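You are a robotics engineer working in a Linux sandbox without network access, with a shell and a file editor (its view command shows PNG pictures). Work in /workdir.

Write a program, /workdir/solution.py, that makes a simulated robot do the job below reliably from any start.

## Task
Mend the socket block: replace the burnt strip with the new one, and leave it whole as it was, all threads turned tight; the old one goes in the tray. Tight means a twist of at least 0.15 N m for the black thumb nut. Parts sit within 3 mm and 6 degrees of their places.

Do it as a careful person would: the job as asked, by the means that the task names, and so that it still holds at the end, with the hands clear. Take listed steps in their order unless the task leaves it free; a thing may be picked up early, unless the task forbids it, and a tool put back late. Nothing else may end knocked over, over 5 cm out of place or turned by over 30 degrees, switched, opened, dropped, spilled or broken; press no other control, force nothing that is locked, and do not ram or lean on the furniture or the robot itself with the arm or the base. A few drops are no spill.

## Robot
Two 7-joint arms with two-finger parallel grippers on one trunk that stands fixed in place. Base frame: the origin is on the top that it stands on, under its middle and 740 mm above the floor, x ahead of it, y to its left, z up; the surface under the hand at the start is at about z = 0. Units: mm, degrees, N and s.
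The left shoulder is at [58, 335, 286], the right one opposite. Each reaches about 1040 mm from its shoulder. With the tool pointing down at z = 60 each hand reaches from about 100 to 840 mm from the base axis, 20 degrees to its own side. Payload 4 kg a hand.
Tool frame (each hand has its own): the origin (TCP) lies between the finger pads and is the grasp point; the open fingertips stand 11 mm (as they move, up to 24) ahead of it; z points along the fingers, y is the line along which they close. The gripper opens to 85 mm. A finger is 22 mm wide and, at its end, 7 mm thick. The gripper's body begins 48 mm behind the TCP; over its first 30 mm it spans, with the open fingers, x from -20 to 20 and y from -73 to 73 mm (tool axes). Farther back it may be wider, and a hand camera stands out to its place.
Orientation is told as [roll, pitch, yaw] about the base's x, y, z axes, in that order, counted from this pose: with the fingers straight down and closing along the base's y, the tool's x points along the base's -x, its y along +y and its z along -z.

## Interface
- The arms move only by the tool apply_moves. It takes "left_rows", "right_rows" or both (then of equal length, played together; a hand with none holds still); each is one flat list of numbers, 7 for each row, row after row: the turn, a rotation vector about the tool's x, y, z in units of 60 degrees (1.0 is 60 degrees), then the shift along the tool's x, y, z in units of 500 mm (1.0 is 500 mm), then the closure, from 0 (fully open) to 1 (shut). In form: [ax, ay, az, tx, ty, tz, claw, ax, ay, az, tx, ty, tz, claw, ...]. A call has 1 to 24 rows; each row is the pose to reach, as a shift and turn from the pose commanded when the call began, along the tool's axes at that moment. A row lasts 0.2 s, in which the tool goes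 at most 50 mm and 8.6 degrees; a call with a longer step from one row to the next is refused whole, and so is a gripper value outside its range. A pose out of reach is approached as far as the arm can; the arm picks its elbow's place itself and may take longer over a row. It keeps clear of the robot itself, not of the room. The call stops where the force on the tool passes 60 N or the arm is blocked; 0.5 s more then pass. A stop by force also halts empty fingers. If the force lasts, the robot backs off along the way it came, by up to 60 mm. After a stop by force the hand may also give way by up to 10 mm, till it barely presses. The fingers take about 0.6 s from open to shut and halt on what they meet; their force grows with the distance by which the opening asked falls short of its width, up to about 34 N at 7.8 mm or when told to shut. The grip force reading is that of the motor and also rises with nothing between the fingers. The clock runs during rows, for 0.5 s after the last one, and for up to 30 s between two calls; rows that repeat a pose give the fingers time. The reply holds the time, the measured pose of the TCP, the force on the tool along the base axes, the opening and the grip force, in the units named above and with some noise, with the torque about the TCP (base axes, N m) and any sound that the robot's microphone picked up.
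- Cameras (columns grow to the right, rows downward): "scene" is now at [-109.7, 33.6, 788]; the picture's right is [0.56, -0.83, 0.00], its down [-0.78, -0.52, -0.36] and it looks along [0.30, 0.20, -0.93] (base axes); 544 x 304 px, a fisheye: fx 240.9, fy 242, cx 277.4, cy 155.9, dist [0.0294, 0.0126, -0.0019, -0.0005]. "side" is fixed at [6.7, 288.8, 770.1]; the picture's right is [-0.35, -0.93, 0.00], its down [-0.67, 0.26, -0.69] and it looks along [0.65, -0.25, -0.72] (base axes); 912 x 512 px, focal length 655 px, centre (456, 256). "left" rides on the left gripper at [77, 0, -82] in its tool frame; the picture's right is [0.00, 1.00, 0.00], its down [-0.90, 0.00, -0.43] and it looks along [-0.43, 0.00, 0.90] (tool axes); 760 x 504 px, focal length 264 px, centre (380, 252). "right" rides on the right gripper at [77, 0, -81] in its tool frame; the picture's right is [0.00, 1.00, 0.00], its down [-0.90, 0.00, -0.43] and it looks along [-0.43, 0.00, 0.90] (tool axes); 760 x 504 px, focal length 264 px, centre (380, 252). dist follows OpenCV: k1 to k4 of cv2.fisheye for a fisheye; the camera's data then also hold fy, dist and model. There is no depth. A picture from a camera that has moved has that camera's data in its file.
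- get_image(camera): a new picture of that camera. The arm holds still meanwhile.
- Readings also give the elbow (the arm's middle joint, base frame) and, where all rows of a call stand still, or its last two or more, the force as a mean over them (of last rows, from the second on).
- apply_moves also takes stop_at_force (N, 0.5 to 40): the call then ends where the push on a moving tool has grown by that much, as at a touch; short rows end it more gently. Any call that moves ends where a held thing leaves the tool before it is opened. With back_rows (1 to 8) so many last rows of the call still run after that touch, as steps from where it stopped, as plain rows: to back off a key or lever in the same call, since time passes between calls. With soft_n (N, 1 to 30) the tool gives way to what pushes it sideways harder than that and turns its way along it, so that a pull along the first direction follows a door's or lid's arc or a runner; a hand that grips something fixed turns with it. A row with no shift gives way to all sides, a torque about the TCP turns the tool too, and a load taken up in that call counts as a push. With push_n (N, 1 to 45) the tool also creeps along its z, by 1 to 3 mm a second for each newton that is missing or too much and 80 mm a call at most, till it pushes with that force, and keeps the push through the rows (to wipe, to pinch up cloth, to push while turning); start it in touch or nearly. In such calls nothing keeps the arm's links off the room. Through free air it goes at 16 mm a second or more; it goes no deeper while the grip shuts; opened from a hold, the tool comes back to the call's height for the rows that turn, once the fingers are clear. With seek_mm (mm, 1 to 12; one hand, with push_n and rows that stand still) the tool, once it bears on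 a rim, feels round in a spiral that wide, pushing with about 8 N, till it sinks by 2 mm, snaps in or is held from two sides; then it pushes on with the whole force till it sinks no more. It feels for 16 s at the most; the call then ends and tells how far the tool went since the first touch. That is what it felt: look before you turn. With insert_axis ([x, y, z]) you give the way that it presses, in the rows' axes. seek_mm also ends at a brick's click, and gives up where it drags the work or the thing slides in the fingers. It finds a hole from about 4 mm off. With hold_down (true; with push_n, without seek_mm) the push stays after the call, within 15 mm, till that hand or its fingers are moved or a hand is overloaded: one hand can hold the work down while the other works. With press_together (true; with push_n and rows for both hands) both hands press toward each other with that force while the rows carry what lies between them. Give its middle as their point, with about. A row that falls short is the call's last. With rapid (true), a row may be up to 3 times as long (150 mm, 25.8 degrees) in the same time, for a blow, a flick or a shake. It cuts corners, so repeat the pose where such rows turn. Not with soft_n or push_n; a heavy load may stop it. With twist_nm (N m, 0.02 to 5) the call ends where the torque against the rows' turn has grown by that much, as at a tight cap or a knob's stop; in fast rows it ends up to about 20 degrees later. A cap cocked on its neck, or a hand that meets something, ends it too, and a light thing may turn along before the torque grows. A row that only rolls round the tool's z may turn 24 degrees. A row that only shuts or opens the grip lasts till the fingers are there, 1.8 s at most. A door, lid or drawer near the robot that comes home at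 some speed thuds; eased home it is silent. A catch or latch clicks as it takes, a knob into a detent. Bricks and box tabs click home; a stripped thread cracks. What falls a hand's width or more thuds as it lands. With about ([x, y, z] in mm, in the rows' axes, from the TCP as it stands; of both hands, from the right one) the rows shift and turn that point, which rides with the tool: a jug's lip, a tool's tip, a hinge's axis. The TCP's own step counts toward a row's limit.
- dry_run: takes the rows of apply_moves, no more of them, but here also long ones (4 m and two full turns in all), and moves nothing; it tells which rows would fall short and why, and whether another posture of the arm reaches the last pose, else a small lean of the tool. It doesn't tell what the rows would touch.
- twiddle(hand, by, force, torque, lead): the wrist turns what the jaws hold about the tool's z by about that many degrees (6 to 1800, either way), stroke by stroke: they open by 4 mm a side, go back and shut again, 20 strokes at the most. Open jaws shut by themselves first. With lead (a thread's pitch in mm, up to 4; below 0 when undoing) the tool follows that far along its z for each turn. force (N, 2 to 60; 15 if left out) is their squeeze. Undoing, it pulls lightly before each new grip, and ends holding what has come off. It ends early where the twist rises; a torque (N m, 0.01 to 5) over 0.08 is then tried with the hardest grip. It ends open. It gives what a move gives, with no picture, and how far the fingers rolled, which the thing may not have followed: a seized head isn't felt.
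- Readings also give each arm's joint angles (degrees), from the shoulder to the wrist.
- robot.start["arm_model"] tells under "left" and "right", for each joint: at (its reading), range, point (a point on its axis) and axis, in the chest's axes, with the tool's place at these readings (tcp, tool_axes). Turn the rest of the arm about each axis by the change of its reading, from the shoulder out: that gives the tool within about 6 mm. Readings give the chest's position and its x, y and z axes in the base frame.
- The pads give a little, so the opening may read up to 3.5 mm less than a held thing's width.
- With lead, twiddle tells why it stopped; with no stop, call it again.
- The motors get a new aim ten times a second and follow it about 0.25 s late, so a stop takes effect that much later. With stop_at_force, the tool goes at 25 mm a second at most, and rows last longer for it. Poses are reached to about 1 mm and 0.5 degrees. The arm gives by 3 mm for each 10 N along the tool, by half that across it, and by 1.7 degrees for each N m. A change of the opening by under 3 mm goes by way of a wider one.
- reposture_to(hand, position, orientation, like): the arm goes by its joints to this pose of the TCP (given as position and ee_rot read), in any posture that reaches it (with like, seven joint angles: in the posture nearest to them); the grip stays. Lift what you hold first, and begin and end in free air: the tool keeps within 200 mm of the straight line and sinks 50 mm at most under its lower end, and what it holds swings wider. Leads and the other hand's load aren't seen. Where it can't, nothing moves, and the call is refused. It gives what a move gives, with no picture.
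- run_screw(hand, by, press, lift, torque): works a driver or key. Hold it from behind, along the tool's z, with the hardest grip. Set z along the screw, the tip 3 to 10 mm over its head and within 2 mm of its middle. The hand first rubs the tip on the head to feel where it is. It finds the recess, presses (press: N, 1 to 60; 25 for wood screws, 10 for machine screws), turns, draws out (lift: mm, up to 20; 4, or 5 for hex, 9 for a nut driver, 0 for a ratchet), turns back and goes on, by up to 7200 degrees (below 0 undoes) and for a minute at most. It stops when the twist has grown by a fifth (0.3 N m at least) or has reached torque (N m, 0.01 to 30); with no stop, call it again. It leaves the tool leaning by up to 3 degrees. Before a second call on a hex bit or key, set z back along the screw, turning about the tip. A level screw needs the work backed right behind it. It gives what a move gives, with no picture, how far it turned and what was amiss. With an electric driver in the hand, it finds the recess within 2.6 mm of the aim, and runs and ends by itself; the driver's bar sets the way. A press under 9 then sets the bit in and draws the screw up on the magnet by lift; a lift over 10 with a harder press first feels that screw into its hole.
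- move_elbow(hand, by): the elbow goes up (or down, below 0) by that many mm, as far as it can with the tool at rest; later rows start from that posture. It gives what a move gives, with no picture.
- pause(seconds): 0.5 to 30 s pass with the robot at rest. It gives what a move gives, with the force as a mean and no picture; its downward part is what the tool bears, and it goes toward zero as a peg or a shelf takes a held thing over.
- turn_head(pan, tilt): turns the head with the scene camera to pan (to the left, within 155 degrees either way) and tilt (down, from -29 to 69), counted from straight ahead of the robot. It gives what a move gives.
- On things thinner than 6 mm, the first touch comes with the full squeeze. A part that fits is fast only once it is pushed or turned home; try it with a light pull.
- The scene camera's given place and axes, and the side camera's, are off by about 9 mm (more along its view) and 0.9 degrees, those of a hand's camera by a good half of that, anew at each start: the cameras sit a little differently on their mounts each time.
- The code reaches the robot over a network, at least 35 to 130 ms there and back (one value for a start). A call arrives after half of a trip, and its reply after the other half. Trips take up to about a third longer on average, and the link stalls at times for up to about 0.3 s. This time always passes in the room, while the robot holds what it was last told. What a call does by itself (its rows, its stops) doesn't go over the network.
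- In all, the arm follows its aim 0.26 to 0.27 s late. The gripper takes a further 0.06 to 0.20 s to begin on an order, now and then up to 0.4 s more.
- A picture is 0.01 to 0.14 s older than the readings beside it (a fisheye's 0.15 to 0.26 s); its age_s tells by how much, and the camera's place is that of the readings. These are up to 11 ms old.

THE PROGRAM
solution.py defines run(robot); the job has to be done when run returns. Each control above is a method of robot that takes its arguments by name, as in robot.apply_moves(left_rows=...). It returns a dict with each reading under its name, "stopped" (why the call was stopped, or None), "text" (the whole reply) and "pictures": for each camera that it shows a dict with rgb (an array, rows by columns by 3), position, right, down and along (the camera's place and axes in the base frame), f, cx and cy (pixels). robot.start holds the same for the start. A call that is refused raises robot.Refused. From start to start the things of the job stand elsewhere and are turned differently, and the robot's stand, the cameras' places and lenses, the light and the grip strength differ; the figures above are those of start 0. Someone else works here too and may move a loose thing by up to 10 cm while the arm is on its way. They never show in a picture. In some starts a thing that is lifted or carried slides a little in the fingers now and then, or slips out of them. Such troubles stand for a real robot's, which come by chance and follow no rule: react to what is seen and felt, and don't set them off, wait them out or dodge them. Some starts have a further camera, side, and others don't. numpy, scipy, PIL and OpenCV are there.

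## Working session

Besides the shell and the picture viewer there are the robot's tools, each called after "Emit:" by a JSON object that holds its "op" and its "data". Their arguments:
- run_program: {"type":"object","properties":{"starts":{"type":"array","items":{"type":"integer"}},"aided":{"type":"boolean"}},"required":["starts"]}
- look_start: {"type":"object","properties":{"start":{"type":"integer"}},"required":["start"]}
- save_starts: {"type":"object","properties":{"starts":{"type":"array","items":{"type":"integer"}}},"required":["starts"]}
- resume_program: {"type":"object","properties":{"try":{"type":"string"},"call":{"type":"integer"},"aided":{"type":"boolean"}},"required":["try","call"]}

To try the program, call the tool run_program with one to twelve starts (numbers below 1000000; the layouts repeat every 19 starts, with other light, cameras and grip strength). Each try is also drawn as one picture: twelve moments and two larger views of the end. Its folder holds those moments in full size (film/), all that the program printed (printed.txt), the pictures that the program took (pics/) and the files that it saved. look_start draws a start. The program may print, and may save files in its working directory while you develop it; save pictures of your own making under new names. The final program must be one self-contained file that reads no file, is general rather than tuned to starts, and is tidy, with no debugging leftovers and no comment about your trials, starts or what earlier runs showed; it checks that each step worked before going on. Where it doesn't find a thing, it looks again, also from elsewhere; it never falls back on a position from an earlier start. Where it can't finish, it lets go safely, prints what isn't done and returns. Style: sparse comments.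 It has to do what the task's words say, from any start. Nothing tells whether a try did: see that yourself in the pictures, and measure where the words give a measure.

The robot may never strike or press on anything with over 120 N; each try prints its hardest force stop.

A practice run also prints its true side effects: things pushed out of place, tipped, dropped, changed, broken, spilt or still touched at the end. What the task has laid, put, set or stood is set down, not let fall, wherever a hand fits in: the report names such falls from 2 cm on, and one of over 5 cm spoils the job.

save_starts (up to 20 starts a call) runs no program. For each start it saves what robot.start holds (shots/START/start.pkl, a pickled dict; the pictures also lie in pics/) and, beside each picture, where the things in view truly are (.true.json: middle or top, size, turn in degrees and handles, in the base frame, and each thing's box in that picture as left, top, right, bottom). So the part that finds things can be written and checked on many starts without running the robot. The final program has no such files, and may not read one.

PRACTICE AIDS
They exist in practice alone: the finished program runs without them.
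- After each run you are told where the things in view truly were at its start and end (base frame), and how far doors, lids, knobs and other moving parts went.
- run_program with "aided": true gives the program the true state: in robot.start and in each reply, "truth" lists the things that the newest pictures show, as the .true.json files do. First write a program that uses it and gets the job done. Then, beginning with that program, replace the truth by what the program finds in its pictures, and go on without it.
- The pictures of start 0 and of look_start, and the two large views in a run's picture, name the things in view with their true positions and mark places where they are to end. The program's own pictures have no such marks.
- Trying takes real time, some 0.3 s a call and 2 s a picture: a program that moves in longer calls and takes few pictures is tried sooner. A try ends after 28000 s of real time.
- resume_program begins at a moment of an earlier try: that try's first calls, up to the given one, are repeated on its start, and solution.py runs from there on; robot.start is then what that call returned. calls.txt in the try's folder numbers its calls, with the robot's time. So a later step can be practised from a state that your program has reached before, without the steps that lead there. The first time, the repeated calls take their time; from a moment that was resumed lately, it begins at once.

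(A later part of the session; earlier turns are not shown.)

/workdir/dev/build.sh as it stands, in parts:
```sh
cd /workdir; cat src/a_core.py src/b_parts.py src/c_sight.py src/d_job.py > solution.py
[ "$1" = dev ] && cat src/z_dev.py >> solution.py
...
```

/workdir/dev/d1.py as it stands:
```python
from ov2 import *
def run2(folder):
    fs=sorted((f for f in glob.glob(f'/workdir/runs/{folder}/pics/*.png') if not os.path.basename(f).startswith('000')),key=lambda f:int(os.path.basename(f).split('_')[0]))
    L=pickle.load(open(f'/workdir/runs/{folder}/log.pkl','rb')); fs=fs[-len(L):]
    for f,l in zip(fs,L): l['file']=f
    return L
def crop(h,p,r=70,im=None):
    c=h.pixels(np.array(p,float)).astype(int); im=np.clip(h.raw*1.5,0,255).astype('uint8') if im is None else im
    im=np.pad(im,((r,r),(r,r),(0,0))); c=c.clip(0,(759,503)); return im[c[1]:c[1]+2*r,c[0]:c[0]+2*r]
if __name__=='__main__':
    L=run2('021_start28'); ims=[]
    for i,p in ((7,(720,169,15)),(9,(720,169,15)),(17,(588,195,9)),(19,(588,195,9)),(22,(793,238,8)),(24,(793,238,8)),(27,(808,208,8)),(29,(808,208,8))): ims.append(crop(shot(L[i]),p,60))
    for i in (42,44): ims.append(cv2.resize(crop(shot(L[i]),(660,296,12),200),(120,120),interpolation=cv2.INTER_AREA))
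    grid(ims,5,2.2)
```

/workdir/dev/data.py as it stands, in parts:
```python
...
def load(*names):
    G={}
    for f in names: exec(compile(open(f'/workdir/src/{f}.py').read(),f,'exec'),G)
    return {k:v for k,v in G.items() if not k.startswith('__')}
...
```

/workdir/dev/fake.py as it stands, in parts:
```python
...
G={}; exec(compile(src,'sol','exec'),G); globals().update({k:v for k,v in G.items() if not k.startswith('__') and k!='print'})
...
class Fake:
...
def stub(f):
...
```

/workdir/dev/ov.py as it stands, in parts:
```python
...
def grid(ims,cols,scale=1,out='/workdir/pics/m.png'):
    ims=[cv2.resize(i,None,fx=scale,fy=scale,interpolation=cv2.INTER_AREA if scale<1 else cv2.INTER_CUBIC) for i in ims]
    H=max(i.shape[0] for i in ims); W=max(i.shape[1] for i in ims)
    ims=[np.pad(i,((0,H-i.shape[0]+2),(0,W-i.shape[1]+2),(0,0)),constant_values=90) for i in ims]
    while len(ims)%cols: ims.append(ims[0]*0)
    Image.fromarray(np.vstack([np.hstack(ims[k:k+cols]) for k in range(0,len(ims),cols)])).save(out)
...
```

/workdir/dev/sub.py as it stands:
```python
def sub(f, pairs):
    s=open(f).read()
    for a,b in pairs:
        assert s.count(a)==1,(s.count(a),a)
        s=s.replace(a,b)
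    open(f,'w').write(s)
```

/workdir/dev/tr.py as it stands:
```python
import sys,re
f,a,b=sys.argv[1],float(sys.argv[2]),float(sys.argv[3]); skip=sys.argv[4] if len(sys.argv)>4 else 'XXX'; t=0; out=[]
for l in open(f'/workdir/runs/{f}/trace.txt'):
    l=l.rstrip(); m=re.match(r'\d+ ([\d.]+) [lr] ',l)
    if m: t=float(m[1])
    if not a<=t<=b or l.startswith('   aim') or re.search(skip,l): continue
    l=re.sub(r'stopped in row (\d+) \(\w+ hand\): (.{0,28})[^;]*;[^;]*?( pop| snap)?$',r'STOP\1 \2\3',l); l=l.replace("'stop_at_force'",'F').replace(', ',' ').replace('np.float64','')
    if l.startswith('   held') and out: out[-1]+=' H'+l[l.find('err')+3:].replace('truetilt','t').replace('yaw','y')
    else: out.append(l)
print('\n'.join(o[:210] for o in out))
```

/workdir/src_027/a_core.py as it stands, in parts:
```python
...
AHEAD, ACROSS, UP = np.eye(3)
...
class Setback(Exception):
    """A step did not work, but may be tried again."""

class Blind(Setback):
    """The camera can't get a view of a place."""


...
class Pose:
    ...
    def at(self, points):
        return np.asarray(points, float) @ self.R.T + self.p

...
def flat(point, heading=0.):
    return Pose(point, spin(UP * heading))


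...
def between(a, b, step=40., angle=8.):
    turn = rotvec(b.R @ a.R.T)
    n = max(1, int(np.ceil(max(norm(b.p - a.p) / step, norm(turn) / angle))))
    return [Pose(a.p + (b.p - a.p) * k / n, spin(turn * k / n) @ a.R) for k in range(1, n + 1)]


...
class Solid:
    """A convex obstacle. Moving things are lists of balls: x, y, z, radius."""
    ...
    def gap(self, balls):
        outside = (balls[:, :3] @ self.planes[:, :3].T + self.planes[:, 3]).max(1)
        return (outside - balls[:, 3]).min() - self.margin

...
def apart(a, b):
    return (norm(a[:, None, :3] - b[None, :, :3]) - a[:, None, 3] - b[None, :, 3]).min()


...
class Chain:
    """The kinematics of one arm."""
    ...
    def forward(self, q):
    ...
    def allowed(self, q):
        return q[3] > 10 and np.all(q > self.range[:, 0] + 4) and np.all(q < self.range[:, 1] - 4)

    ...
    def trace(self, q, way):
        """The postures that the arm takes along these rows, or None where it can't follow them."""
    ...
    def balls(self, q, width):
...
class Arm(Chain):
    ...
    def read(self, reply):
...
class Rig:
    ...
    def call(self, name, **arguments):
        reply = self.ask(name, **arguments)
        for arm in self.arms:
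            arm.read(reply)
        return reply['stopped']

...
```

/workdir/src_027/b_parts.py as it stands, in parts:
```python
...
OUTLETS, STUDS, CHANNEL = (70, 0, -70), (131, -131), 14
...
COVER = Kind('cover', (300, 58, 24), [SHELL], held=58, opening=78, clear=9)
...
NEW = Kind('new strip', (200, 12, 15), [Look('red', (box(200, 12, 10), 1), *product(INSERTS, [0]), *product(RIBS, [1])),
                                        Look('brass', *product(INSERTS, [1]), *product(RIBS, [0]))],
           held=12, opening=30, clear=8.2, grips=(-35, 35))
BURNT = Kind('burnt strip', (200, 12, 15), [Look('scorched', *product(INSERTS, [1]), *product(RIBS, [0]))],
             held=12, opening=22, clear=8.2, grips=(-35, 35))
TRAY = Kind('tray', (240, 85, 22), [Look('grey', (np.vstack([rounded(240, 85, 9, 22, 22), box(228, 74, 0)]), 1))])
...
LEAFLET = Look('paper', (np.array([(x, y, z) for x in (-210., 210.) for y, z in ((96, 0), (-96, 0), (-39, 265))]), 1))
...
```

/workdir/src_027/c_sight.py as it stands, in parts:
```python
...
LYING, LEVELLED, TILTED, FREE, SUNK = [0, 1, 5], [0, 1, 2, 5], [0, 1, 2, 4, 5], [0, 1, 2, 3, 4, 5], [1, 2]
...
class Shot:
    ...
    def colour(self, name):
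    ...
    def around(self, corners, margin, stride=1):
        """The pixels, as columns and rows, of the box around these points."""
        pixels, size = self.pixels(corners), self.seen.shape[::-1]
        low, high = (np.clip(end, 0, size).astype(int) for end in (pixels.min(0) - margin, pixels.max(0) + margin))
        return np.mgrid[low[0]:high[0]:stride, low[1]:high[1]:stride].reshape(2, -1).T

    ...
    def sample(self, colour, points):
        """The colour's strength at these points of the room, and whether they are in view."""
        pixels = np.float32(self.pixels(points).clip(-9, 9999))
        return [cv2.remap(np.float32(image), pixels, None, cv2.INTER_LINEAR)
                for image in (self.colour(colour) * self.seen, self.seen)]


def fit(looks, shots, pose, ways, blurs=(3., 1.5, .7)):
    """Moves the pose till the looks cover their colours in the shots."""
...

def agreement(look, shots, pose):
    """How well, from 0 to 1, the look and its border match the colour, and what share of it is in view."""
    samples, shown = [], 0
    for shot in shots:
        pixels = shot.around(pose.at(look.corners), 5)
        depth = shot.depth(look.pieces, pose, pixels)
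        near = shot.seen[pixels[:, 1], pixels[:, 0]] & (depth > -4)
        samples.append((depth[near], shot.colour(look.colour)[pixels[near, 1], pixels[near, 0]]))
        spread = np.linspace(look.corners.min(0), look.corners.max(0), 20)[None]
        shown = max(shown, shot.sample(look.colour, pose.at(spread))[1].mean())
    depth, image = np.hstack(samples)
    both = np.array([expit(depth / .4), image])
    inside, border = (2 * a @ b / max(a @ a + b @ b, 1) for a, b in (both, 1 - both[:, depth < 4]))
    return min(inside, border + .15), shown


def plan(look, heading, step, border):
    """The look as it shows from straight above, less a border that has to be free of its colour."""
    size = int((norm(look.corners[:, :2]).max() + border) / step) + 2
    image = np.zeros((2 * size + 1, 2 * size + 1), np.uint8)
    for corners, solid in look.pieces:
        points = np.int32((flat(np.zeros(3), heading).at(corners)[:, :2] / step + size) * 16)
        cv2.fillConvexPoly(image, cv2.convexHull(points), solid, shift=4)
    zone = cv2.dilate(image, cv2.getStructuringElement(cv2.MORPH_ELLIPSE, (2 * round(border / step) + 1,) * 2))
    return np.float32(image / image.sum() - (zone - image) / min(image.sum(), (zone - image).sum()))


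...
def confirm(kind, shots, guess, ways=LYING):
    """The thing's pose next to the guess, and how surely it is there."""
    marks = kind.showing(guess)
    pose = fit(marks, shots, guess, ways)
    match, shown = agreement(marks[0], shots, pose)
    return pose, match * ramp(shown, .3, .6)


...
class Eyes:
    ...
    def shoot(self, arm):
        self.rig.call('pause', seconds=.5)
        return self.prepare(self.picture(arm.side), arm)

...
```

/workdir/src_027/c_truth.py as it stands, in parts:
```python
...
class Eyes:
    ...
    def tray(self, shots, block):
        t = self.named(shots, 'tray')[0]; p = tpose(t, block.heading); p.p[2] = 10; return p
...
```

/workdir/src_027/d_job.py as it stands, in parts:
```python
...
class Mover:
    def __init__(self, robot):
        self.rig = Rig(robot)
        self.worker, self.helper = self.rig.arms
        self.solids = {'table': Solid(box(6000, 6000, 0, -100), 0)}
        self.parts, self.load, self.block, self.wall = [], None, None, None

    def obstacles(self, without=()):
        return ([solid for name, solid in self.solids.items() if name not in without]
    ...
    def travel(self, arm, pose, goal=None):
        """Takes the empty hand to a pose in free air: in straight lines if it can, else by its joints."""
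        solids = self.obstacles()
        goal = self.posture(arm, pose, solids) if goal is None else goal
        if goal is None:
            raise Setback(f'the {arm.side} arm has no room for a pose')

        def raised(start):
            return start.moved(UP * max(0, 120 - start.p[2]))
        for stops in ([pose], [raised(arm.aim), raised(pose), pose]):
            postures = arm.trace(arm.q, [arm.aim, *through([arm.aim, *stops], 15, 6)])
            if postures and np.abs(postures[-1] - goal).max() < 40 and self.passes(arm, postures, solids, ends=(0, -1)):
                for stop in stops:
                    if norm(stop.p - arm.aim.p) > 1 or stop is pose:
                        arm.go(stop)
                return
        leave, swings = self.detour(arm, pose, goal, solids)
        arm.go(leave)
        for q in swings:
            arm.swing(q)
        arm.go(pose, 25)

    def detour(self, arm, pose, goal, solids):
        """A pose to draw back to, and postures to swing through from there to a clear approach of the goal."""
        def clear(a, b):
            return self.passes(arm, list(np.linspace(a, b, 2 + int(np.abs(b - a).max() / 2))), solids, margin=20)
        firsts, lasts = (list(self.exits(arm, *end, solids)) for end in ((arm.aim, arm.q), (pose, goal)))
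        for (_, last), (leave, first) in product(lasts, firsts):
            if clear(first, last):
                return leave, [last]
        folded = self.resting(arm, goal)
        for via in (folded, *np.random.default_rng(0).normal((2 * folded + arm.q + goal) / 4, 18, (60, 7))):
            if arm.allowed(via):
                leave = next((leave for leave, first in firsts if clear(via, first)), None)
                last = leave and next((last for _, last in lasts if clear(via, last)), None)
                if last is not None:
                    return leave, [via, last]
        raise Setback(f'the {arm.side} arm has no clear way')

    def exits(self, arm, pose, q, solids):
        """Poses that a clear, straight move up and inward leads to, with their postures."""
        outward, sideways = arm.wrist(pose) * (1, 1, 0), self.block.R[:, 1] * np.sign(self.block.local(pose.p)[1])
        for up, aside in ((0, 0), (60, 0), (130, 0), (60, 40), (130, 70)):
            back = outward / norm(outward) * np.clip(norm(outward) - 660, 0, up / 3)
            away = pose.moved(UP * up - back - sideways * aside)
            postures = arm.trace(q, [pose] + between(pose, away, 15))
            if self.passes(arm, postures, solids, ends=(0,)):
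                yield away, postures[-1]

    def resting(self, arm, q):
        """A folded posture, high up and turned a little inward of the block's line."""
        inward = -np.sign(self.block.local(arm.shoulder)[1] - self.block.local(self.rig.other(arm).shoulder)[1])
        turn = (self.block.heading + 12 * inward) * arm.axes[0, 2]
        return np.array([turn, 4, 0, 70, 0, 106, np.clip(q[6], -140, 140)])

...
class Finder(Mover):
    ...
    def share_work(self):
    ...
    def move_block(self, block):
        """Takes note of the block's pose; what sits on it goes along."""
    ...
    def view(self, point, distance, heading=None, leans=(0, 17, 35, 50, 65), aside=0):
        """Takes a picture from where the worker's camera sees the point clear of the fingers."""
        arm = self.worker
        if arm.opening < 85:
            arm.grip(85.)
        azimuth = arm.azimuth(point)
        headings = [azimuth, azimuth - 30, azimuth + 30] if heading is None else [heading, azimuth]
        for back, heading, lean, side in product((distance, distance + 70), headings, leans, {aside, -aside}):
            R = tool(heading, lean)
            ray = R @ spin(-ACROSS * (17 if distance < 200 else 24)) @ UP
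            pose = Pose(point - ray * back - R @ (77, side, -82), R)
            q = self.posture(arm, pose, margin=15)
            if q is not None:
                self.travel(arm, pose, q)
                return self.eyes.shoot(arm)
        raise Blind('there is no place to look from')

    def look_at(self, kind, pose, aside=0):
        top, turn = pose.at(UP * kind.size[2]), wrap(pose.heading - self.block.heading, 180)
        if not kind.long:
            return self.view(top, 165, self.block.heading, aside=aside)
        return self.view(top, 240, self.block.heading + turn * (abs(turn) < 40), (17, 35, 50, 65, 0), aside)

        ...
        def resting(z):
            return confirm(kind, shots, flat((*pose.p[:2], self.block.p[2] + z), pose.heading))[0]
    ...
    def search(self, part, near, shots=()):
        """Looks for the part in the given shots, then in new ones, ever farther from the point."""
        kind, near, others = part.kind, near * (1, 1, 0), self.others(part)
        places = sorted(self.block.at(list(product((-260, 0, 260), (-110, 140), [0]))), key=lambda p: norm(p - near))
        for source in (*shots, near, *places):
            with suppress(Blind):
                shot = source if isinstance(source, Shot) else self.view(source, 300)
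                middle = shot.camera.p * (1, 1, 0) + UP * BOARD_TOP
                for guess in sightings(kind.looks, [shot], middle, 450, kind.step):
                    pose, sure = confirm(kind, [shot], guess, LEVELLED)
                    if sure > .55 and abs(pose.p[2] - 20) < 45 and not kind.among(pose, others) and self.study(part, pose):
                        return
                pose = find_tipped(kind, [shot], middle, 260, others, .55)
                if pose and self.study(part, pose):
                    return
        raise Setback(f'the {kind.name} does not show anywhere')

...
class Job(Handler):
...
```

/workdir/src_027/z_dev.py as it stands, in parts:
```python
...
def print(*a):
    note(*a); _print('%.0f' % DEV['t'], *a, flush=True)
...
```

View /workdir/runs/027_start78/film.png

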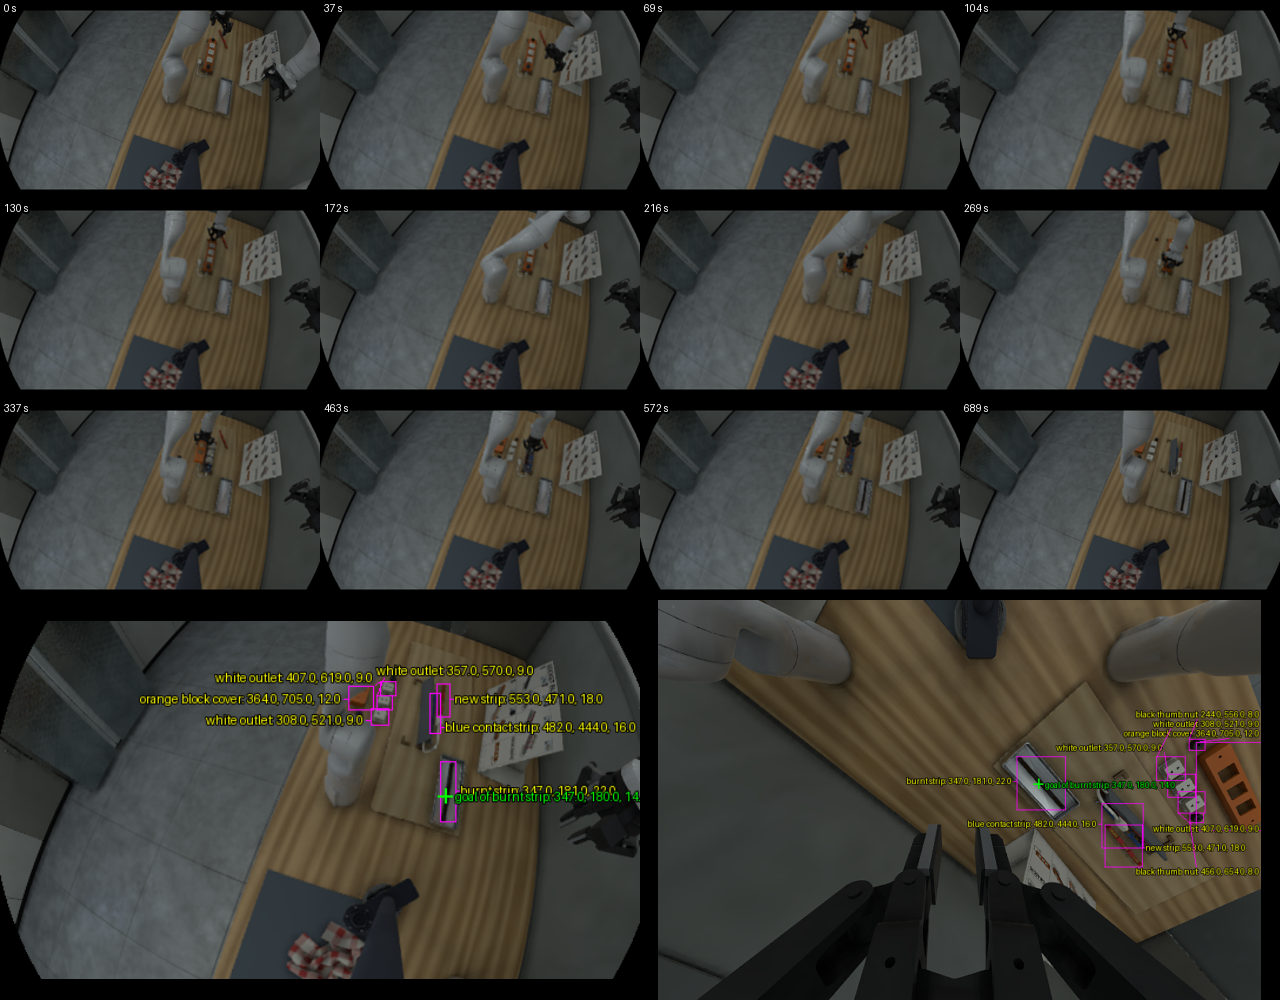

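```bash
cd /workdir && cat > dev/st1.py <<'E'
import glob,re,collections,sys
import numpy as np
D=collections.defaultdict(list)
for f in sorted(sum((glob.glob(f'/workdir/runs/{p}*/trace.txt') for p in sys.argv[1:]),[])):
    for l in open(f):
        m=re.match(r"\s+confirm (.*?) \['(\w+)', '(\w+)'.* sure ([\d.]+)",l)
        if m and m[2] in('confirmed','measure','resting') or m and m[3]=='check_block': D[m[1],m[2],m[3]].append((float(m[4]),f.split('/')[-2][-3:].lstrip('t')))
for k in sorted(D):
    v=sorted(D[k]); print(k,len(v),'med %.2f'%v[len(v)//2][0],' '.join('%.2f(%s)'%x for x in v[:7]))
E
python3 dev/st1.py 027 019 020
```

```text
('base of the block', 'find', 'check_block') 125 med 0.91 0.84(24) 0.84(26) 0.84(28) 0.84(28) 0.84(28) 0.84(31) 0.84(79)
('burnt strip', 'confirmed', 'locate') 19 med 0.90 0.85(92) 0.86(78) 0.87(29) 0.88(28) 0.88(84) 0.88(94) 0.89(28)
('burnt strip', 'confirmed', 'reach_for') 19 med 0.96 0.95(26) 0.95(31) 0.95(79) 0.95(89) 0.96(28) 0.96(29) 0.96(33)
('burnt strip', 'measure', 'study') 11 med 0.96 0.95(78) 0.95(79) 0.95(84) 0.95(94) 0.96(76) 0.96(80) 0.96(89)
('cover', 'confirmed', 'locate') 37 med 0.97 0.95(31) 0.95(93) 0.96(24) 0.96(26) 0.96(28) 0.96(28) 0.96(29)
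('cover', 'confirmed', 'reach_for') 37 med 0.94 0.90(31) 0.91(29) 0.91(79) 0.91(80) 0.91(84) 0.91(87) 0.91(91)
('cover', 'measure', 'study') 10 med 0.96 0.96(76) 0.96(79) 0.96(80) 0.96(82) 0.96(84) 0.96(89) 0.96(91)
('cover', 'resting', 'measure') 10 med 0.96 0.95(79) 0.95(91) 0.95(93) 0.96(76) 0.96(80) 0.96(82) 0.96(84)
('new strip', 'confirmed', 'locate') 50 med 0.95 0.75(78) 0.75(78) 0.75(78) 0.75(78) 0.76(78) 0.76(78) 0.76(78)
('new strip', 'confirmed', 'reach_for') 43 med 0.96 0.00(26) 0.00(28) 0.00(94) 0.39(24) 0.70(92) 0.86(28) 0.86(78)
('new strip', 'measure', 'study') 34 med 0.93 0.72(78) 0.84(92) 0.85(79) 0.85(89) 0.86(94) 0.87(76) 0.87(84)
('new strip', 'resting', 'measure') 30 med 0.92 0.84(79) 0.84(89) 0.84(92) 0.86(76) 0.86(94) 0.87(84) 0.88(80)
('outlet', 'confirmed', 'locate') 84 med 0.95 0.88(78) 0.92(92) 0.93(28) 0.93(84) 0.93(89) 0.93(89) 0.93(89)
('outlet', 'confirmed', 'reach_for') 118 med 0.95 0.00(93) 0.88(78) 0.90(78) 0.91(78) 0.92(92) 0.93(84) 0.93(84)
('outlet', 'measure', 'study') 32 med 0.95 0.93(84) 0.93(89) 0.93(89) 0.93(92) 0.93(92) 0.94(82) 0.94(84)
('outlet', 'resting', 'measure') 32 med 0.95 0.93(84) 0.93(89) 0.93(89) 0.93(92) 0.93(92) 0.93(92) 0.94(82)
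('socket block', 'find', 'check_block') 142 med 0.94 0.86(78) 0.87(78) 0.87(78) 0.87(78) 0.92(92) 0.93(26) 0.93(26)
('thumb nut', 'confirmed', 'locate') 78 med 0.97 0.95(31) 0.95(76) 0.95(91) 0.96(24) 0.96(28) 0.96(28) 0.96(29)
('thumb nut', 'confirmed', 'reach_for') 44 med 0.98 0.00(76) 0.00(84) 0.97(28) 0.97(31) 0.97(33) 0.98(24) 0.98(26)
('thumb nut', 'measure', 'study') 22 med 0.97 0.97(76) 0.97(76) 0.97(79) 0.97(80) 0.97(80) 0.97(82) 0.97(82)
('thumb nut', 'resting', 'measure') 22 med 0.97 0.96(80) 0.96(91) 0.97(76) 0.97(76) 0.97(79) 0.97(79) 0.97(80)
('tray', 'confirmed', 'locate') 38 med 0.99 0.97(28) 0.97(31) 0.97(36) 0.97(76) 0.97(82) 0.97(91) 0.97(93)
('tray', 'measure', 'study') 12 med 1.00 1.00(76) 1.00(78) 1.00(79) 1.00(80) 1.00(82) 1.00(84) 1.00(87)
('tray', 'resting', 'measure') 11 med 1.00 0.99(76) 0.99(82) 0.99(91) 0.99(93) 1.00(78) 1.00(80) 1.00(84)
```

```bash
cd /workdir && grep "^##" runs/027_start87/trace.txt | awk '$2>=440 && $2<=480' | cut -c1-190; python3 dev/tr.py 027_start87 440 476 | cut -c1-200 | grep -v "aim"; python3 dev/tr.py 027_start94 460 535 | cut -c1-160 | grep -v "aim" | grep -v confirm | tail -50
```

```text
## 443   heard pop ['grip', 'close_on', 'take']
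## 454   touch 0.80
## 462 ==== discard_strip  cpu 25
## 463 Setback: the left arm has no clear way.
## 474 Setback: the left arm has no clear way.
276 440.7 l descend<reach_for<take {F: 8} p[363.1 389.1 64.8] w56.2 g0 f[0.2 0.6 -0.4] tq[-0.04 -0.01 0.01]
277 441.5 l descend<reach_for<take  p[364.7 389.6 66.0] w56.2 g0 f[0.2 0.2 -0.4] tq[0.02 -0.03 0.0]
278 443.2 l grip<close_on<take  p[364.0 390.1 66.3] w38.1 g35 f[-1.08 1.83 -0.05] tq[0.08 0.05 0.01]  pop
## 443   heard pop ['grip' 'close_on' 'take']
279 445.0 l comes_free<carry<set_down  p[364.0 390.0 70.8] w38.1 g35 f[-1.84 2.02 -0.96] tq[0.07 0.03 -0.02] H [-3.   0.1  0.9] y 0.4 t 0
280 445.8 l carry<set_down<park  p[365.2 390.1 77.4] w38.1 g34 f[0.6 -0.5 0.3] tq[0.01 0.03 0.01] H [-2.8 -0.1  1.5] y 0.3 t 0
281 446.9 l carry<set_down<park  p[328.4 437.6 77.3] w38.1 g34 f[-0.4 0.6 0.1] tq[-0.02 0.0 0.0] H [-2.3  0.1  0.4] y 0.4 t 0
282 447.7 l carry<set_down<park  p[325.0 440.5 68.1] w38.1 g34 f[0.6 -0.9 -0.2] tq[0.0 0.01 -0.01] H [-2.7  0.4  1.2] y 0.3 t 0
283 448.6 l carry<set_down<park  p[296.6 478.6 67.8] w38.1 g34 f[-0.2 0.4 -1.2] tq[-0.06 -0.07 0.0] H [-2.9  0.7  0.9] y 0.3 t 0
284 449.4 l carry<set_down<park  p[295.0 481.7 59.0] w38.1 g35 f[0.5 -0.7 -0.2] tq[0.03 -0.03 -0.01] H [-2.5  0.5  1.1] y 0.3 t 0
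285 450.7 l carry<set_down<park  p[252.6 538.7 59.3] w38.1 g34 f[0.1 -0.8 1.1] tq[0.0 -0.01 0.05] H [-3.5  0.1  1.4] y 0.4 t 0
286 451.8 l carry<set_down<park  p[250.9 541.7 40.6] w38.1 g35 f[0.6 -0.2 -0.4] tq[0.0 0.03 0.03] H [-2.6  0.6  0.7] y 0.1 t 0
287 452.6 l carry<set_down<park  p[237.1 561.2 40.7] w38.1 g35 f[0.1 -0.1 -0.2] tq[-0.02 -0.04 0.0] H [-2.8  0.   0.8] y -0.2 t 0
288 454.3 l touch_down<set_down<park {F: 3} p[237.1 561.5 33.1] w38.1 g34 f[0.2 0.3 -1.1] tq[0.02 0.01 0.01] STOP6 the force on the tool change H [-2.6  0.3  1.2] y -0.1 t 0
## 454   touch 0.80
289 455.3 l grip<let_go<set_down  p[237.1 561.6 33.2] w55.9 g0 f[-0.19 0.03 -0.01] tq[-0.01 -0.01 0.04]
290 456.4 l back_off<let_go<set_down  p[236.8 561.1 77.9] w55.9 g0 f[-0.2 0.1 0.4] tq[0.01 0.02 0.01]
291 457.4 r grip<release_block<remove_outlet  p[313.9 335.7 53.4] w19.9 g0 f[-0.52 -1.19 3.38] tq[-0.04 0.01 -0.02]
292 458.6 r release_block<remove_outlet  p[310.0 330.8 91.2] w19.9 g0 f[-0.4 0.0 0.3] tq[0.01 0.0 0.0]
293 462.0 r travel<rest<remove_outlet  p[241.5 -46.9 478.2] w19.9 g0 f[0.4 0.4 0.1] tq[0.0 -0.03 -0.01]
## 462 ==== discard_strip  cpu 25
294 463.1 l grip<view<look_at  p[237.1 560.9 77.4] w85.0 g0 f[-0.04 -0.12 0.03] tq[-0.01 -0.01 0.0]
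## 463 Setback: the left arm has no clear way.
295 471.6 l grip<recover  p[237.1 560.9 77.5] w85.0 g0 f[0.28 -0.15 -0.25] tq[-0.02 0.01 -0.04]
296 472.7 l back_off<recover  p[237.6 561.0 123.6] w85.0 g0 f[0.3 0.4 0.2] tq[0.0 0.02 0.02]
297 473.5 r travel<rest<recover  p[241.7 -46.6 478.1] w19.9 g0 f[-0.7 0.8 -0.3] tq[0.03 0.02 -0.03]
## 474 Setback: the left arm has no clear way.
286 460.4 l carry<set_down<park  p[319.0 437.3 66.2] w38.2 g36 f[-1.1 0.8 -1.0] tq[0.01 -0.05 -0.01] H [-1.1  0.1  0.1] y -0.1 t 0
287 461.4 l carry<set_down<park  p[287.0 470.6 66.9] w38.2 g37 f[0.0 0.7 -1.0] tq[0.0 -0.03 0.0] H [-0.9  0.3 -0.2] y -0.2 t 0
288 462.2 l carry<set_down<park  p[284.1 474.5 57.8] w38.2 g37 f[-0.4 -0.8 -0.5] tq[0.01 0.0 0.0] H [-0.9  0.2  0.7] y -0.1 t 0
289 463.2 l carry<set_down<park  p[282.4 477.5 39.6] w38.2 g37 f[-0.2 -0.1 -1.4] tq[0.02 0.0 -0.02] H [-0.7 -0.   0.5] y -0.2 t 0
290 464.6 l carry<set_down<park  p[216.5 541.0 40.4] w38.2 g37 f[-0.1 0.0 -0.5] tq[-0.01 -0.01 -0.04] H [-1.  -0.5  0.3] y -0.1 t 0
291 465.6 l carry<set_down<park  p[236.7 562.2 39.4] w38.2 g37 f[-0.8 0.3 0.1] tq[-0.01 0.03 0.01] H [-0.7 -0.5  0.3] y -0.2 t 0
292 467.5 l touch_down<set_down<park {F: 3} p[238.4 561.8 31.6] w38.2 g37 f[0.2 -0.2 0.6] tq[0.01 -0.01 -0.02] STOP7 the force on the tool change H [-0.5  0.4  
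## 468   touch 0.60
293 468.7 l grip<let_go<set_down  p[238.5 561.9 31.7] w56.0 g0 f[-0.18 0.14 0.22] tq[0.0 0.02 -0.01]
294 469.9 l back_off<let_go<set_down  p[237.9 562.8 77.5] w56.0 g0 f[-0.4 0.0 -0.2] tq[-0.02 -0.03 0.01]
295 470.9 r grip<release_block<remove_outlet  p[314.2 338.1 55.2] w20.2 g0 f[-0.93 -0.94 3.1] tq[0.02 -0.05 -0.01]
296 472.1 r release_block<remove_outlet  p[310.4 334.5 93.6] w20.2 g0 f[0.2 -1.1 -0.1] tq[-0.02 0.02 0.01]
297 475.6 r travel<rest<remove_outlet  p[240.0 -43.5 476.4] w20.2 g0 f[0.4 0.6 -0.4] tq[-0.03 0.02 0.0]
## 476 ==== discard_strip  cpu 23
298 476.8 l grip<view<look_at  p[237.6 562.3 77.5] w84.9 g0 f[-0.02 0.14 -0.13] tq[0.03 -0.01 0.02]
## 477 Setback: the left arm has no clear way.
299 483.3 l grip<recover  p[237.6 562.3 77.6] w84.9 g0 f[0.11 0.11 -0.12] tq[-0.02 -0.01 0.02]
300 484.5 l back_off<recover  p[238.3 561.7 122.6] w84.9 g0 f[-0.8 0.0 -0.6] tq[-0.05 -0.02 0.01]
301 485.3 r travel<rest<recover  p[240.8 -44.5 477.4] w20.2 g0 f[0.2 -0.3 0.4] tq[-0.01 -0.02 0.01]
## 485 Setback: the left arm has no clear way.
302 491.8 r travel<rest<recover  p[240.3 -45.4 477.3] w20.2 g0 f[0.0 -0.6 0.7] tq[-0.01 0.01 0.0]
## 492 Setback: the left arm has no clear way.
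303 499.9 r travel<rest<recover  p[241.1 -45.8 477.3] w20.2 g0 f[0.0 -0.1 0.5] tq[0.01 0.0 0.02]
## 500 Setback: the left arm has no clear way.
304 505.9 r travel<rest<recover  p[241.1 -45.8 477.3] w20.2 g0 f[0.7 0.3 0.4] tq[0.01 0.0 0.0]
## 506 Setback: the left arm has no clear way.
305 513.1 r travel<rest<recover  p[241.1 -45.8 477.2] w20.2 g0 f[0.2 -0.5 0.2] tq[0.01 -0.01 -0.01]
## 513 Setback: the left arm has no clear way.
306 520.6 r travel<rest<recover  p[240.7 -46.8 477.1] w20.2 g0 f[-0.1 0.2 0.1] tq[0.02 0.0 0.0]
307 522.2 l travel<view<look_at  p[238.3 561.8 122.2] w84.9 g0 f[0.46 0.27 -0.26] tq[0.01 -0.01 0.0]
308 528.7 l swing<travel<view  p[247.1 180.2 298.9] w84.9 g0 f[0.3 0.2 -0.6] tq[-0.01 0.0 0.01]
309 530.5 l travel<view<look_at  p[297.0 130.8 169.3] w84.9 g0 f[0.4 -1.1 -0.7] tq[0.04 -0.01 -0.01]
311 picture 24 ['view' 'look_at' 'locate' 'discard_strip']
## 532   located tray [-282.2 -138.5   10. ] 0.10 tilt 0.0 err [ 0.1 -0.  -0.1] yaw -0.0 truetilt 0
312 534.1 l travel<view<check_block  p[399.1 428.0 156.8] w84.9 g0 f[-0.4 0.4 0.0] tq[0.02 0.03 -0.02]
314 picture 25 ['view' 'check_block' 'discard_strip']
## 535   block [414.5 443.4  -0.1] 44.93
```

```bash
cd /workdir && tail -5 runs/027_start87/calls.txt | cut -c1-300; grep -n "^29[3-6]\b" runs/027_start87/calls.txt | cut -c1-200; python3 - <<'E'
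import pickle,numpy as np
np.set_printoptions(precision=0,suppress=True)
for r in ('027_start87','027_start94'):
    L=pickle.load(open(f'runs/{r}/log.pkl','rb'))
    for l in L[-1:] if r.endswith('87') else L[22:26]: print(l['n'],l['tag'][:40],l['arms']['left'][0],l['arms']['left'][2])
S=pickle.load(open('runs/027_start87/states.pkl','rb')); print(len(S),[s['n'] for s in S]); print(np.array(S[0]['start']['arm_model']['left']['range']).T)
E
```

```text
303 525.6 s apply_moves
304 533.2 s apply_moves
305 542.1 s apply_moves
306 542.9 s apply_moves
307 545.5 s apply_moves
293:293 462.0 s apply_moves
294:294 463.1 s apply_moves
295:295 471.6 s apply_moves
296:296 472.7 s apply_moves
275 reach_for take remove_outlet [365. 390.  84.] [-10.  23.   1. 130.  -0.  27. -34.]
248 reach_for take remove_outlet [414. 443.  84.] [-43.  34. -35. 118.  31.  38. -58.]
280 reach_for take remove_outlet [365. 392.  83.] [-12.  24.   0. 129.   0.  28. -33.]
311 view look_at locate discard_strip [297. 131. 169.] [  53.   14.   -4.  123.   23.   49. -118.]
314 view check_block discard_strip [399. 428. 157.] [  4.  11.  14. 131.  17.  26. -51.]
10 [0, 24, 41, 44, 111, 179, 207, 241, 260, 293]
[[-175. -126. -175.    2. -175. -117. -175.]
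 [ 175.  126.  175.  145.  175.  117.  175.]]
```

```bash
cd /workdir && cat > dev/k5.py <<'E'
from fake import *
r=sys.argv[1]; S=pickle.load(open(f'/workdir/runs/{r}/states.pkl','rb'))[9]; L=pickle.load(open(f'/workdir/runs/{r}/log.pkl','rb'))
f=Fake(int(r.split('start')[1])%19); stub(f); G['print']=print; G['note']=lambda *a:None
f.start.update(S['start']); f.C={k:Chain(f.start,k) for k in f.C}
P=lambda p: p and Pose(p[0],np.array(p[1]))
job=Job(f); job.block=B=P(S['block']); job.share_work(); job.move_block(B); job.solids['leaflet']=Solid(P(S['leaflet']).at(LEAFLET.corners),8)
for part,(pose,spot,steady) in zip(job.parts,S['parts']): part.pose,part.spot,part.steady=P(pose),P(spot),steady
l=[l for l in L if l['n']<S['n']][-1]; arm=job.worker; a=l['arms']['left']
for z in (77.4,123):
    here=Pose((237,561,z),a[1]); q=arm.trace(a[2],between(Pose(a[0],a[1]),here,10))[-1]; f.q['left']=q; job.rig.call('pause',seconds=1); arm.aim=arm.pose; arm.opening=85.; arm.width=85
    print('q',q,'helper',job.helper.q)
    _d=job.detour
    def detour(arm,pose,goal,solids):
        print(' goal',goal,pose.p, 'gap %.0f %.0f'%(job.gap(arm,arm.q,solids),job.gap(arm,goal,solids)))
        for name,end in (('firsts',(arm.aim,arm.q)),('lasts',(pose,goal))): print(' ',name,[(p.p.round(),round(job.gap(arm,q,solids))) for p,q in job.exits(arm,*end,solids)])
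        print('  folded',job.resting(arm,goal),job.gap(arm,job.resting(arm,goal),solids))
        return _d(arm,pose,goal,solids)
    job.detour=detour
    try: job.look_at(TRAY,job.tray.pose); print('ok')
    except Setback as e: print(e)
    job.detour=_d
E
cd dev; python3 k5.py 027_start87
```

```text
q [-54.   22.6  -1.5 133.4   1.6  23.6   5.9] helper [ 53.5   4.1  -4.1  69.9   0.3 105.9 133.7]
 goal [  77.    25.5    0.   118.8   33.9   60.8 -145.4] [266.9  99.9 156.7] gap 40 25
  firsts [(array([237., 561.,  77.]), 40), (array([237., 561., 137.]), 77), (array([237., 561., 207.]), 77), (array([265., 533., 137.]), 77), (array([286., 512., 207.]), 77)]
  lasts [(array([267., 100., 157.]), 25), (array([267., 100., 217.]), 10), (array([239., 128., 217.]), 39), (array([217., 149., 287.]), 27)]
  folded [ -33.1    4.     0.    70.     0.   106.  -140. ] 77.35800152608678
the left arm has no clear way
q [-50.3  15.2   3.  130.3  -1.3  34.2   9. ] helper [ 53.5   4.1  -4.1  69.9   0.3 105.9 133.7]
 goal [  77.    25.5    0.   118.8   33.9   60.8 -145.4] [266.9  99.9 156.7] gap 77 25
  firsts [(array([237., 561., 123.]), 77), (array([237., 561., 183.]), 77), (array([237., 561., 253.]), 77), (array([265., 533., 183.]), 77), (array([286., 512., 253.]), 77)]
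  lasts [(array([267., 100., 157.]), 25), (array([267., 100., 217.]), 10), (array([239., 128., 217.]), 39), (array([217., 149., 287.]), 27)]
  folded [ -33.1    4.     0.    70.     0.   106.  -140. ] 77.35800152608678
the left arm has no clear way
```

```bash
cd /workdir && python3 - <<'E'
import sys; sys.path.insert(0,'dev')
from sub import sub
s=open('src/d_job.py').read()
a=s.index("        firsts, lasts = (list(self.exits"); b=s.index("    def exits(")
s=s[:a]+'''        firsts, lasts = trees = [[(away, [q]) for away, q in self.exits(arm, *end, solids)]
                                 for end in ((arm.aim, arm.q), (pose, goal))]
        for (_, last), (leave, first) in product(lasts, firsts):
            if clear(*first, *last):
                return leave, last
        folded = self.resting(arm, goal)
        blends = self.chance.dirichlet((1, 1, 1), 150) @ np.array([folded, arm.q, goal])
        for via in filter(arm.allowed, (folded, *self.chance.normal(blends, 15))):
            first, last = links = [next((way for way in tree if clear(via, way[1][-1])), None) for tree in trees]
            if first and last:
                return first[0], [*first[1][1:], via, *last[1][::-1]]
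            for tree, link in zip(trees, links):
                if link and len(tree) < 15:
                    tree.append((link[0], [*link[1], via]))
        raise Setback(f'the {arm.side} arm has no clear way')

'''+s[b:]
s=s.replace("""        self.parts, self.load, self.block, self.wall = [], None, None, None
""","""        self.parts, self.load, self.block, self.wall = [], None, None, None
        self.chance = np.random.default_rng(0)
""")
open('src/d_job.py','w').write(s)
E
cd dev; python3 - <<'E'
s=open('k5.py').read()
s=s.replace("        return _d(arm,pose,goal,solids)","""        for k in range(8):
            t=time.time()
            try: r=_d(arm,pose,goal,solids); print('   ',len(r[1]),'%.1fs'%(time.time()-t),[arm.forward(q)[0].p.round() for q in r[1]])
            except Setback: print('    fail %.1fs'%(time.time()-t))
        return r""")
open('k5.py','w').write(s)
E
python3 k5.py 027_start87 | grep -v "firsts\|lasts\|folded"
```

```text
q [-54.   22.6  -1.5 133.4   1.6  23.6   5.9] helper [ 53.5   4.1  -4.1  69.9   0.3 105.9 133.7]
 goal [  77.    25.5    0.   118.8   33.9   60.8 -145.4] [266.9  99.9 156.7] gap 40 25
    fail 17.1s
    2 18.3s [array([193., 405., 140.]), array([239., 128., 217.])]
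    2 2.7s [array([292., 253., 111.]), array([239., 128., 217.])]
    3 11.6s [array([200., 260., 344.]), array([225.,  46., 280.]), array([239., 128., 217.])]
    2 2.4s [array([99., 58., 94.]), array([267., 100., 157.])]
    2 11.5s [array([250., 217., 186.]), array([239., 128., 217.])]
    2 7.2s [array([341., 117., 319.]), array([217., 149., 287.])]
    2 11.4s [array([140., 114., 360.]), array([239., 128., 217.])]
ok
q [-50.3  15.2   3.  130.3  -1.3  34.2   9. ] helper [ 53.5   4.1  -4.1  69.9   0.3 105.9 133.7]
 goal [  77.    25.5    0.   118.8   33.9   60.8 -145.4] [266.9  99.9 156.7] gap 77 25
    fail 16.8s
    2 13.0s [array([247., 351., 240.]), array([239., 128., 217.])]
    fail 20.1s
    2 5.7s [array([194., 223., 121.]), array([239., 128., 217.])]
    2 7.6s [array([234., 331., 177.]), array([239., 128., 217.])]
    2 13.6s [array([252., 176., 160.]), array([267., 100., 157.])]
    2 3.8s [array([265., 251., 158.]), array([239., 128., 217.])]
    2 18.1s [array([251.,  50., 229.]), array([267., 100., 157.])]
ok
```

```bash
cd /workdir/dev; python3 - <<'E'
s=open('k5.py').read()
a=s.index("        for k in range(8):"); b=s.index("        return r")
s=s[:a]+"""        F,La=([q for p,q in job.exits(arm,*end,solids)] for end in ((arm.aim,arm.q),(pose,goal)))
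        names=list(job.solids)+[p.kind.name for p in job.parts]; o=job.helper.balls(job.helper.q,20)
        for a in F[::2]:
          for b in La:
            w=[]
            for q in np.linspace(a,b,60):
                bl=arm.balls(q,85); w.append(min([(round(s.gap(bl)),n) for s,n in zip(solids,names)]+[(round(apart(bl,o)-8),'helper')])+(arm.forward(q)[0].p.round(),))
            print('    ',min(w,key=lambda x:x[0]))
        raise Setback('x')
"""+s[b:]
open('k6.py','w').write(s)
E
python3 k6.py 027_start87 | grep -v "firsts\|lasts\|folded" | head -16
```

```text
q [-54.   22.6  -1.5 133.4   1.6  23.6   5.9] helper [ 53.5   4.1  -4.1  69.9   0.3 105.9 133.7]
 goal [  77.    25.5    0.   118.8   33.9   60.8 -145.4] [266.9  99.9 156.7] gap 40 25
     (3, 'helper', array([292., 139., 144.]))
     (-23, 'helper', array([294., 137., 198.]))
     (8, 'helper', array([271., 171., 191.]))
     (-14, 'helper', array([259., 190., 243.]))
     (-7, 'helper', array([300., 148., 159.]))
     (-23, 'helper', array([299., 147., 212.]))
     (-2, 'helper', array([277., 181., 210.]))
     (-16, 'helper', array([257., 197., 267.]))
     (-8, 'helper', array([295., 142., 158.]))
     (-23, 'helper', array([295., 142., 211.]))
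     (-2, 'helper', array([272., 174., 209.]))
     (-16, 'helper', array([256., 195., 265.]))
x
q [-50.3  15.2   3.  130.3  -1.3  34.2   9. ] helper [ 53.5   4.1  -4.1  69.9   0.3 105.9 133.7]
```

```bash
cd /workdir && python3 - <<'E'
import sys; sys.path.insert(0,'dev')
from sub import sub
sub('src/a_core.py',[('''class Blind(Setback):
    """The camera can't get a view of a place."""''','''class Barred(Setback):
    """The arm has no way to a place, and has not set out."""''')])
sub('src/d_job.py',[("""        for via in filter(arm.allowed, (folded, *self.chance.normal(blends, 15))):
""","""        for via in (folded, *self.chance.normal(blends, 15)):
            if not arm.allowed(via) or arm.forward(via)[0].p[2] < 150:
                continue
"""),
("raise Setback(f'the {arm.side} arm has no clear way')","raise Barred(f'the {arm.side} arm has no clear way')"),
("raise Setback(f'the {arm.side} arm has no room for a pose')","raise Barred(f'the {arm.side} arm has no room for a pose')"),
("""            if q is not None:
                self.travel(arm, pose, q)
                return self.eyes.shoot(arm)
        raise Blind(""","""            if q is not None:
                with suppress(Barred):
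                    self.travel(arm, pose, q)
                    return self.eyes.shoot(arm)
        raise Barred("""),
("with suppress(Blind):","with suppress(Barred):"),
("self.block.heading + 12 * inward","self.block.heading + 7 * inward"),
("(1, 1, 1), 150)","(1, 1, 1), 100)")])
E
cd dev; python3 k5.py 027_start87 | grep -v "firsts\|lasts\|folded"; python3 k6.py 027_start87 | grep -v "firsts\|lasts\|folded" | head -8
```

```text
q [-54.   22.6  -1.5 133.4   1.6  23.6   5.9] helper [ 50.2   4.   -2.2  70.    0.1 105.9 133.8]
 goal [  56.8   13.7    0.   122.9   22.3   49.1 -117.2] [296.3 129.1 169.7] gap 40 20
    1 0.2s [array([296., 129., 170.])]
    1 0.2s [array([296., 129., 170.])]
    1 0.2s [array([296., 129., 170.])]
    1 0.2s [array([296., 129., 170.])]
    1 0.2s [array([296., 129., 170.])]
    1 0.2s [array([296., 129., 170.])]
    1 0.2s [array([296., 129., 170.])]
    1 0.2s [array([296., 129., 170.])]
ok
q [-50.3  15.2   3.  130.3  -1.3  34.2   9. ] helper [ 50.2   4.   -2.2  70.    0.1 105.9 133.8]
 goal [  56.8   13.7    0.   122.9   22.3   49.1 -117.2] [296.3 129.1 169.7] gap 77 20
    1 0.2s [array([296., 129., 170.])]
    1 0.2s [array([296., 129., 170.])]
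    1 0.2s [array([296., 129., 170.])]
    1 0.2s [array([296., 129., 170.])]
    1 0.2s [array([296., 129., 170.])]
    1 0.2s [array([296., 129., 170.])]
    1 0.1s [array([296., 129., 170.])]
    1 0.1s [array([296., 129., 170.])]
ok
q [-54.   22.6  -1.5 133.4   1.6  23.6   5.9] helper [ 50.2   4.   -2.2  70.    0.1 105.9 133.8]
 goal [  56.8   13.7    0.   122.9   22.3   49.1 -117.2] [296.3 129.1 169.7] gap 40 20
     (34, 'helper', array([296., 129., 170.]))
     (40, 'cover', array([237., 561.,  77.]))
     (40, 'cover', array([237., 561.,  77.]))
     (34, 'helper', array([296., 129., 170.]))
     (41, 'helper', array([268., 157., 230.]))
     (74, 'helper', array([259., 192., 294.]))
```

```bash
cd /workdir && python3 - <<'E'
import sys; sys.path.insert(0,'dev')
from sub import sub
s=open('src/c_sight.py').read()
a=s.index('def agreement'); b=s.index('def plan(')
s=s[:a]+'''def compared(look, shots, pose):
    """For the pixels in view in and around the look: how deep inside they lie, and the strength of its colour."""
    samples = []
    for shot in shots:
        pixels = shot.around(pose.at(look.corners), 5)
        depth = shot.depth(look.pieces, pose, pixels)
        near = shot.seen[pixels[:, 1], pixels[:, 0]] & (depth > -4)
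        samples.append((depth[near], shot.colour(look.colour)[pixels[near, 1], pixels[near, 0]]))
    return np.hstack(samples)


def agreement(look, shots, pose):
    """How well, from 0 to 1, the look and its border match the colour, and what share of it is in view."""
    depth, image = compared(look, shots, pose)
    both = np.array([expit(depth / .4), image])
    inside, border = (2 * a @ b / max(a @ a + b @ b, 1) for a, b in (both, 1 - both[:, depth < 4]))
    spread = pose.at(np.linspace(look.corners.min(0), look.corners.max(0), 20)[None])
    return min(inside, border + .15), max(shot.sample(look.colour, spread)[1].mean() for shot in shots)


def explained(look, shots, pose):
    """How much of its colour the look accounts for, less what it claims in vain."""
    depth, image = compared(look, shots, pose)
    return np.sum(image[depth > 0] - .4)


'''+s[b:]
open('src/c_sight.py','w').write(s)
sub('src/c_sight.py',[("""    pose = fit(marks, shots, guess, ways)
    match, shown""","""    # Strips and cover look much alike one outlet further along.
    shifts = OUTLETS if kind in (NEW, BURNT, COVER) else [0]
    pose = max((fit(marks, shots, guess @ Pose(AHEAD * u), ways) for u in shifts),
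               key=lambda pose: explained(marks[0], shots, pose))
    match, shown""")])
E
cat > dev/d9.py <<'E'
from d1 import *
import time
L=run2('027_start78')
ims=[]
for idx,g,ways in (((35,),flat((598,476,18),62),TILTED),((36,37),flat((600,478,4),62),TILTED),((38,),flat((598,476,10),62),LYING),((43,),flat((503,421,10),45),LYING)):
    sh=[shot(L[i]) for i in idx]; t=[t for t in L[idx[0]]['truth'] if 'new' in t['name']][0]; t0=time.time()
    for u in OUTLETS:
        p=fit(NEW.marks,sh,g@Pose(AHEAD*u),ways); print('   ',u,p.p.round(),'%.1f'%p.tilt,'%.2f %.2f'%agreement(NEW.marks[0],sh,p),round(explained(NEW.marks[0],sh,p)))
    p,s=confirm(NEW,sh,g,ways); print(idx,p.p.round(),s,t['centre'],time.time()-t0)
    ims.append(cv2.resize(np.clip(sh[0].raw*1.5,0,255).astype('uint8'),(570,378)))
grid(ims,2,1)
E
cd dev; python3 d9.py
```

```text
    70 [629. 536.   9.] 0.2 0.95 1.00 922
    0 [604. 485. -11.] 32.9 0.84 1.00 460
    -70 [578. 431. -32.] 34.2 0.64 1.00 41
(35,) [629. 536.   9.] 0.952762960693167 [630.0, 536.0, 18.0] 1.287384033203125
    70 [629. 536.  10.] 0.2 0.91 1.00 1905
    0 [597. 475.   8.] 4.1 0.73 1.00 639
    -70 [569. 429. -21.] 26.9 0.54 1.00 -147
(36, 37) [629. 536.  10.] 0.914282277242419 [630.0, 536.0, 18.0] 2.3720414638519287
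    70 [629. 536.  10.] 0.0 0.98 0.90 3031
    0 [597. 474.  10.] 0.0 0.85 1.00 1263
    -70 [565. 412.  10.] 0.0 0.66 0.85 193
(38,) [629. 536.  10.] 0.9782272959175117 [630.0, 536.0, 18.0] 0.5836966037750244
    70 [553. 471.  10.] 0.0 0.96 1.00 880
    0 [504. 422.  10.] 0.0 0.76 1.00 301
    -70 [454. 373.  10.] 0.0 0.43 1.00 -242
(43,) [553. 471.  10.] 0.964474389703088 [553.0, 471.0, 18.0] 0.7304155826568604
```

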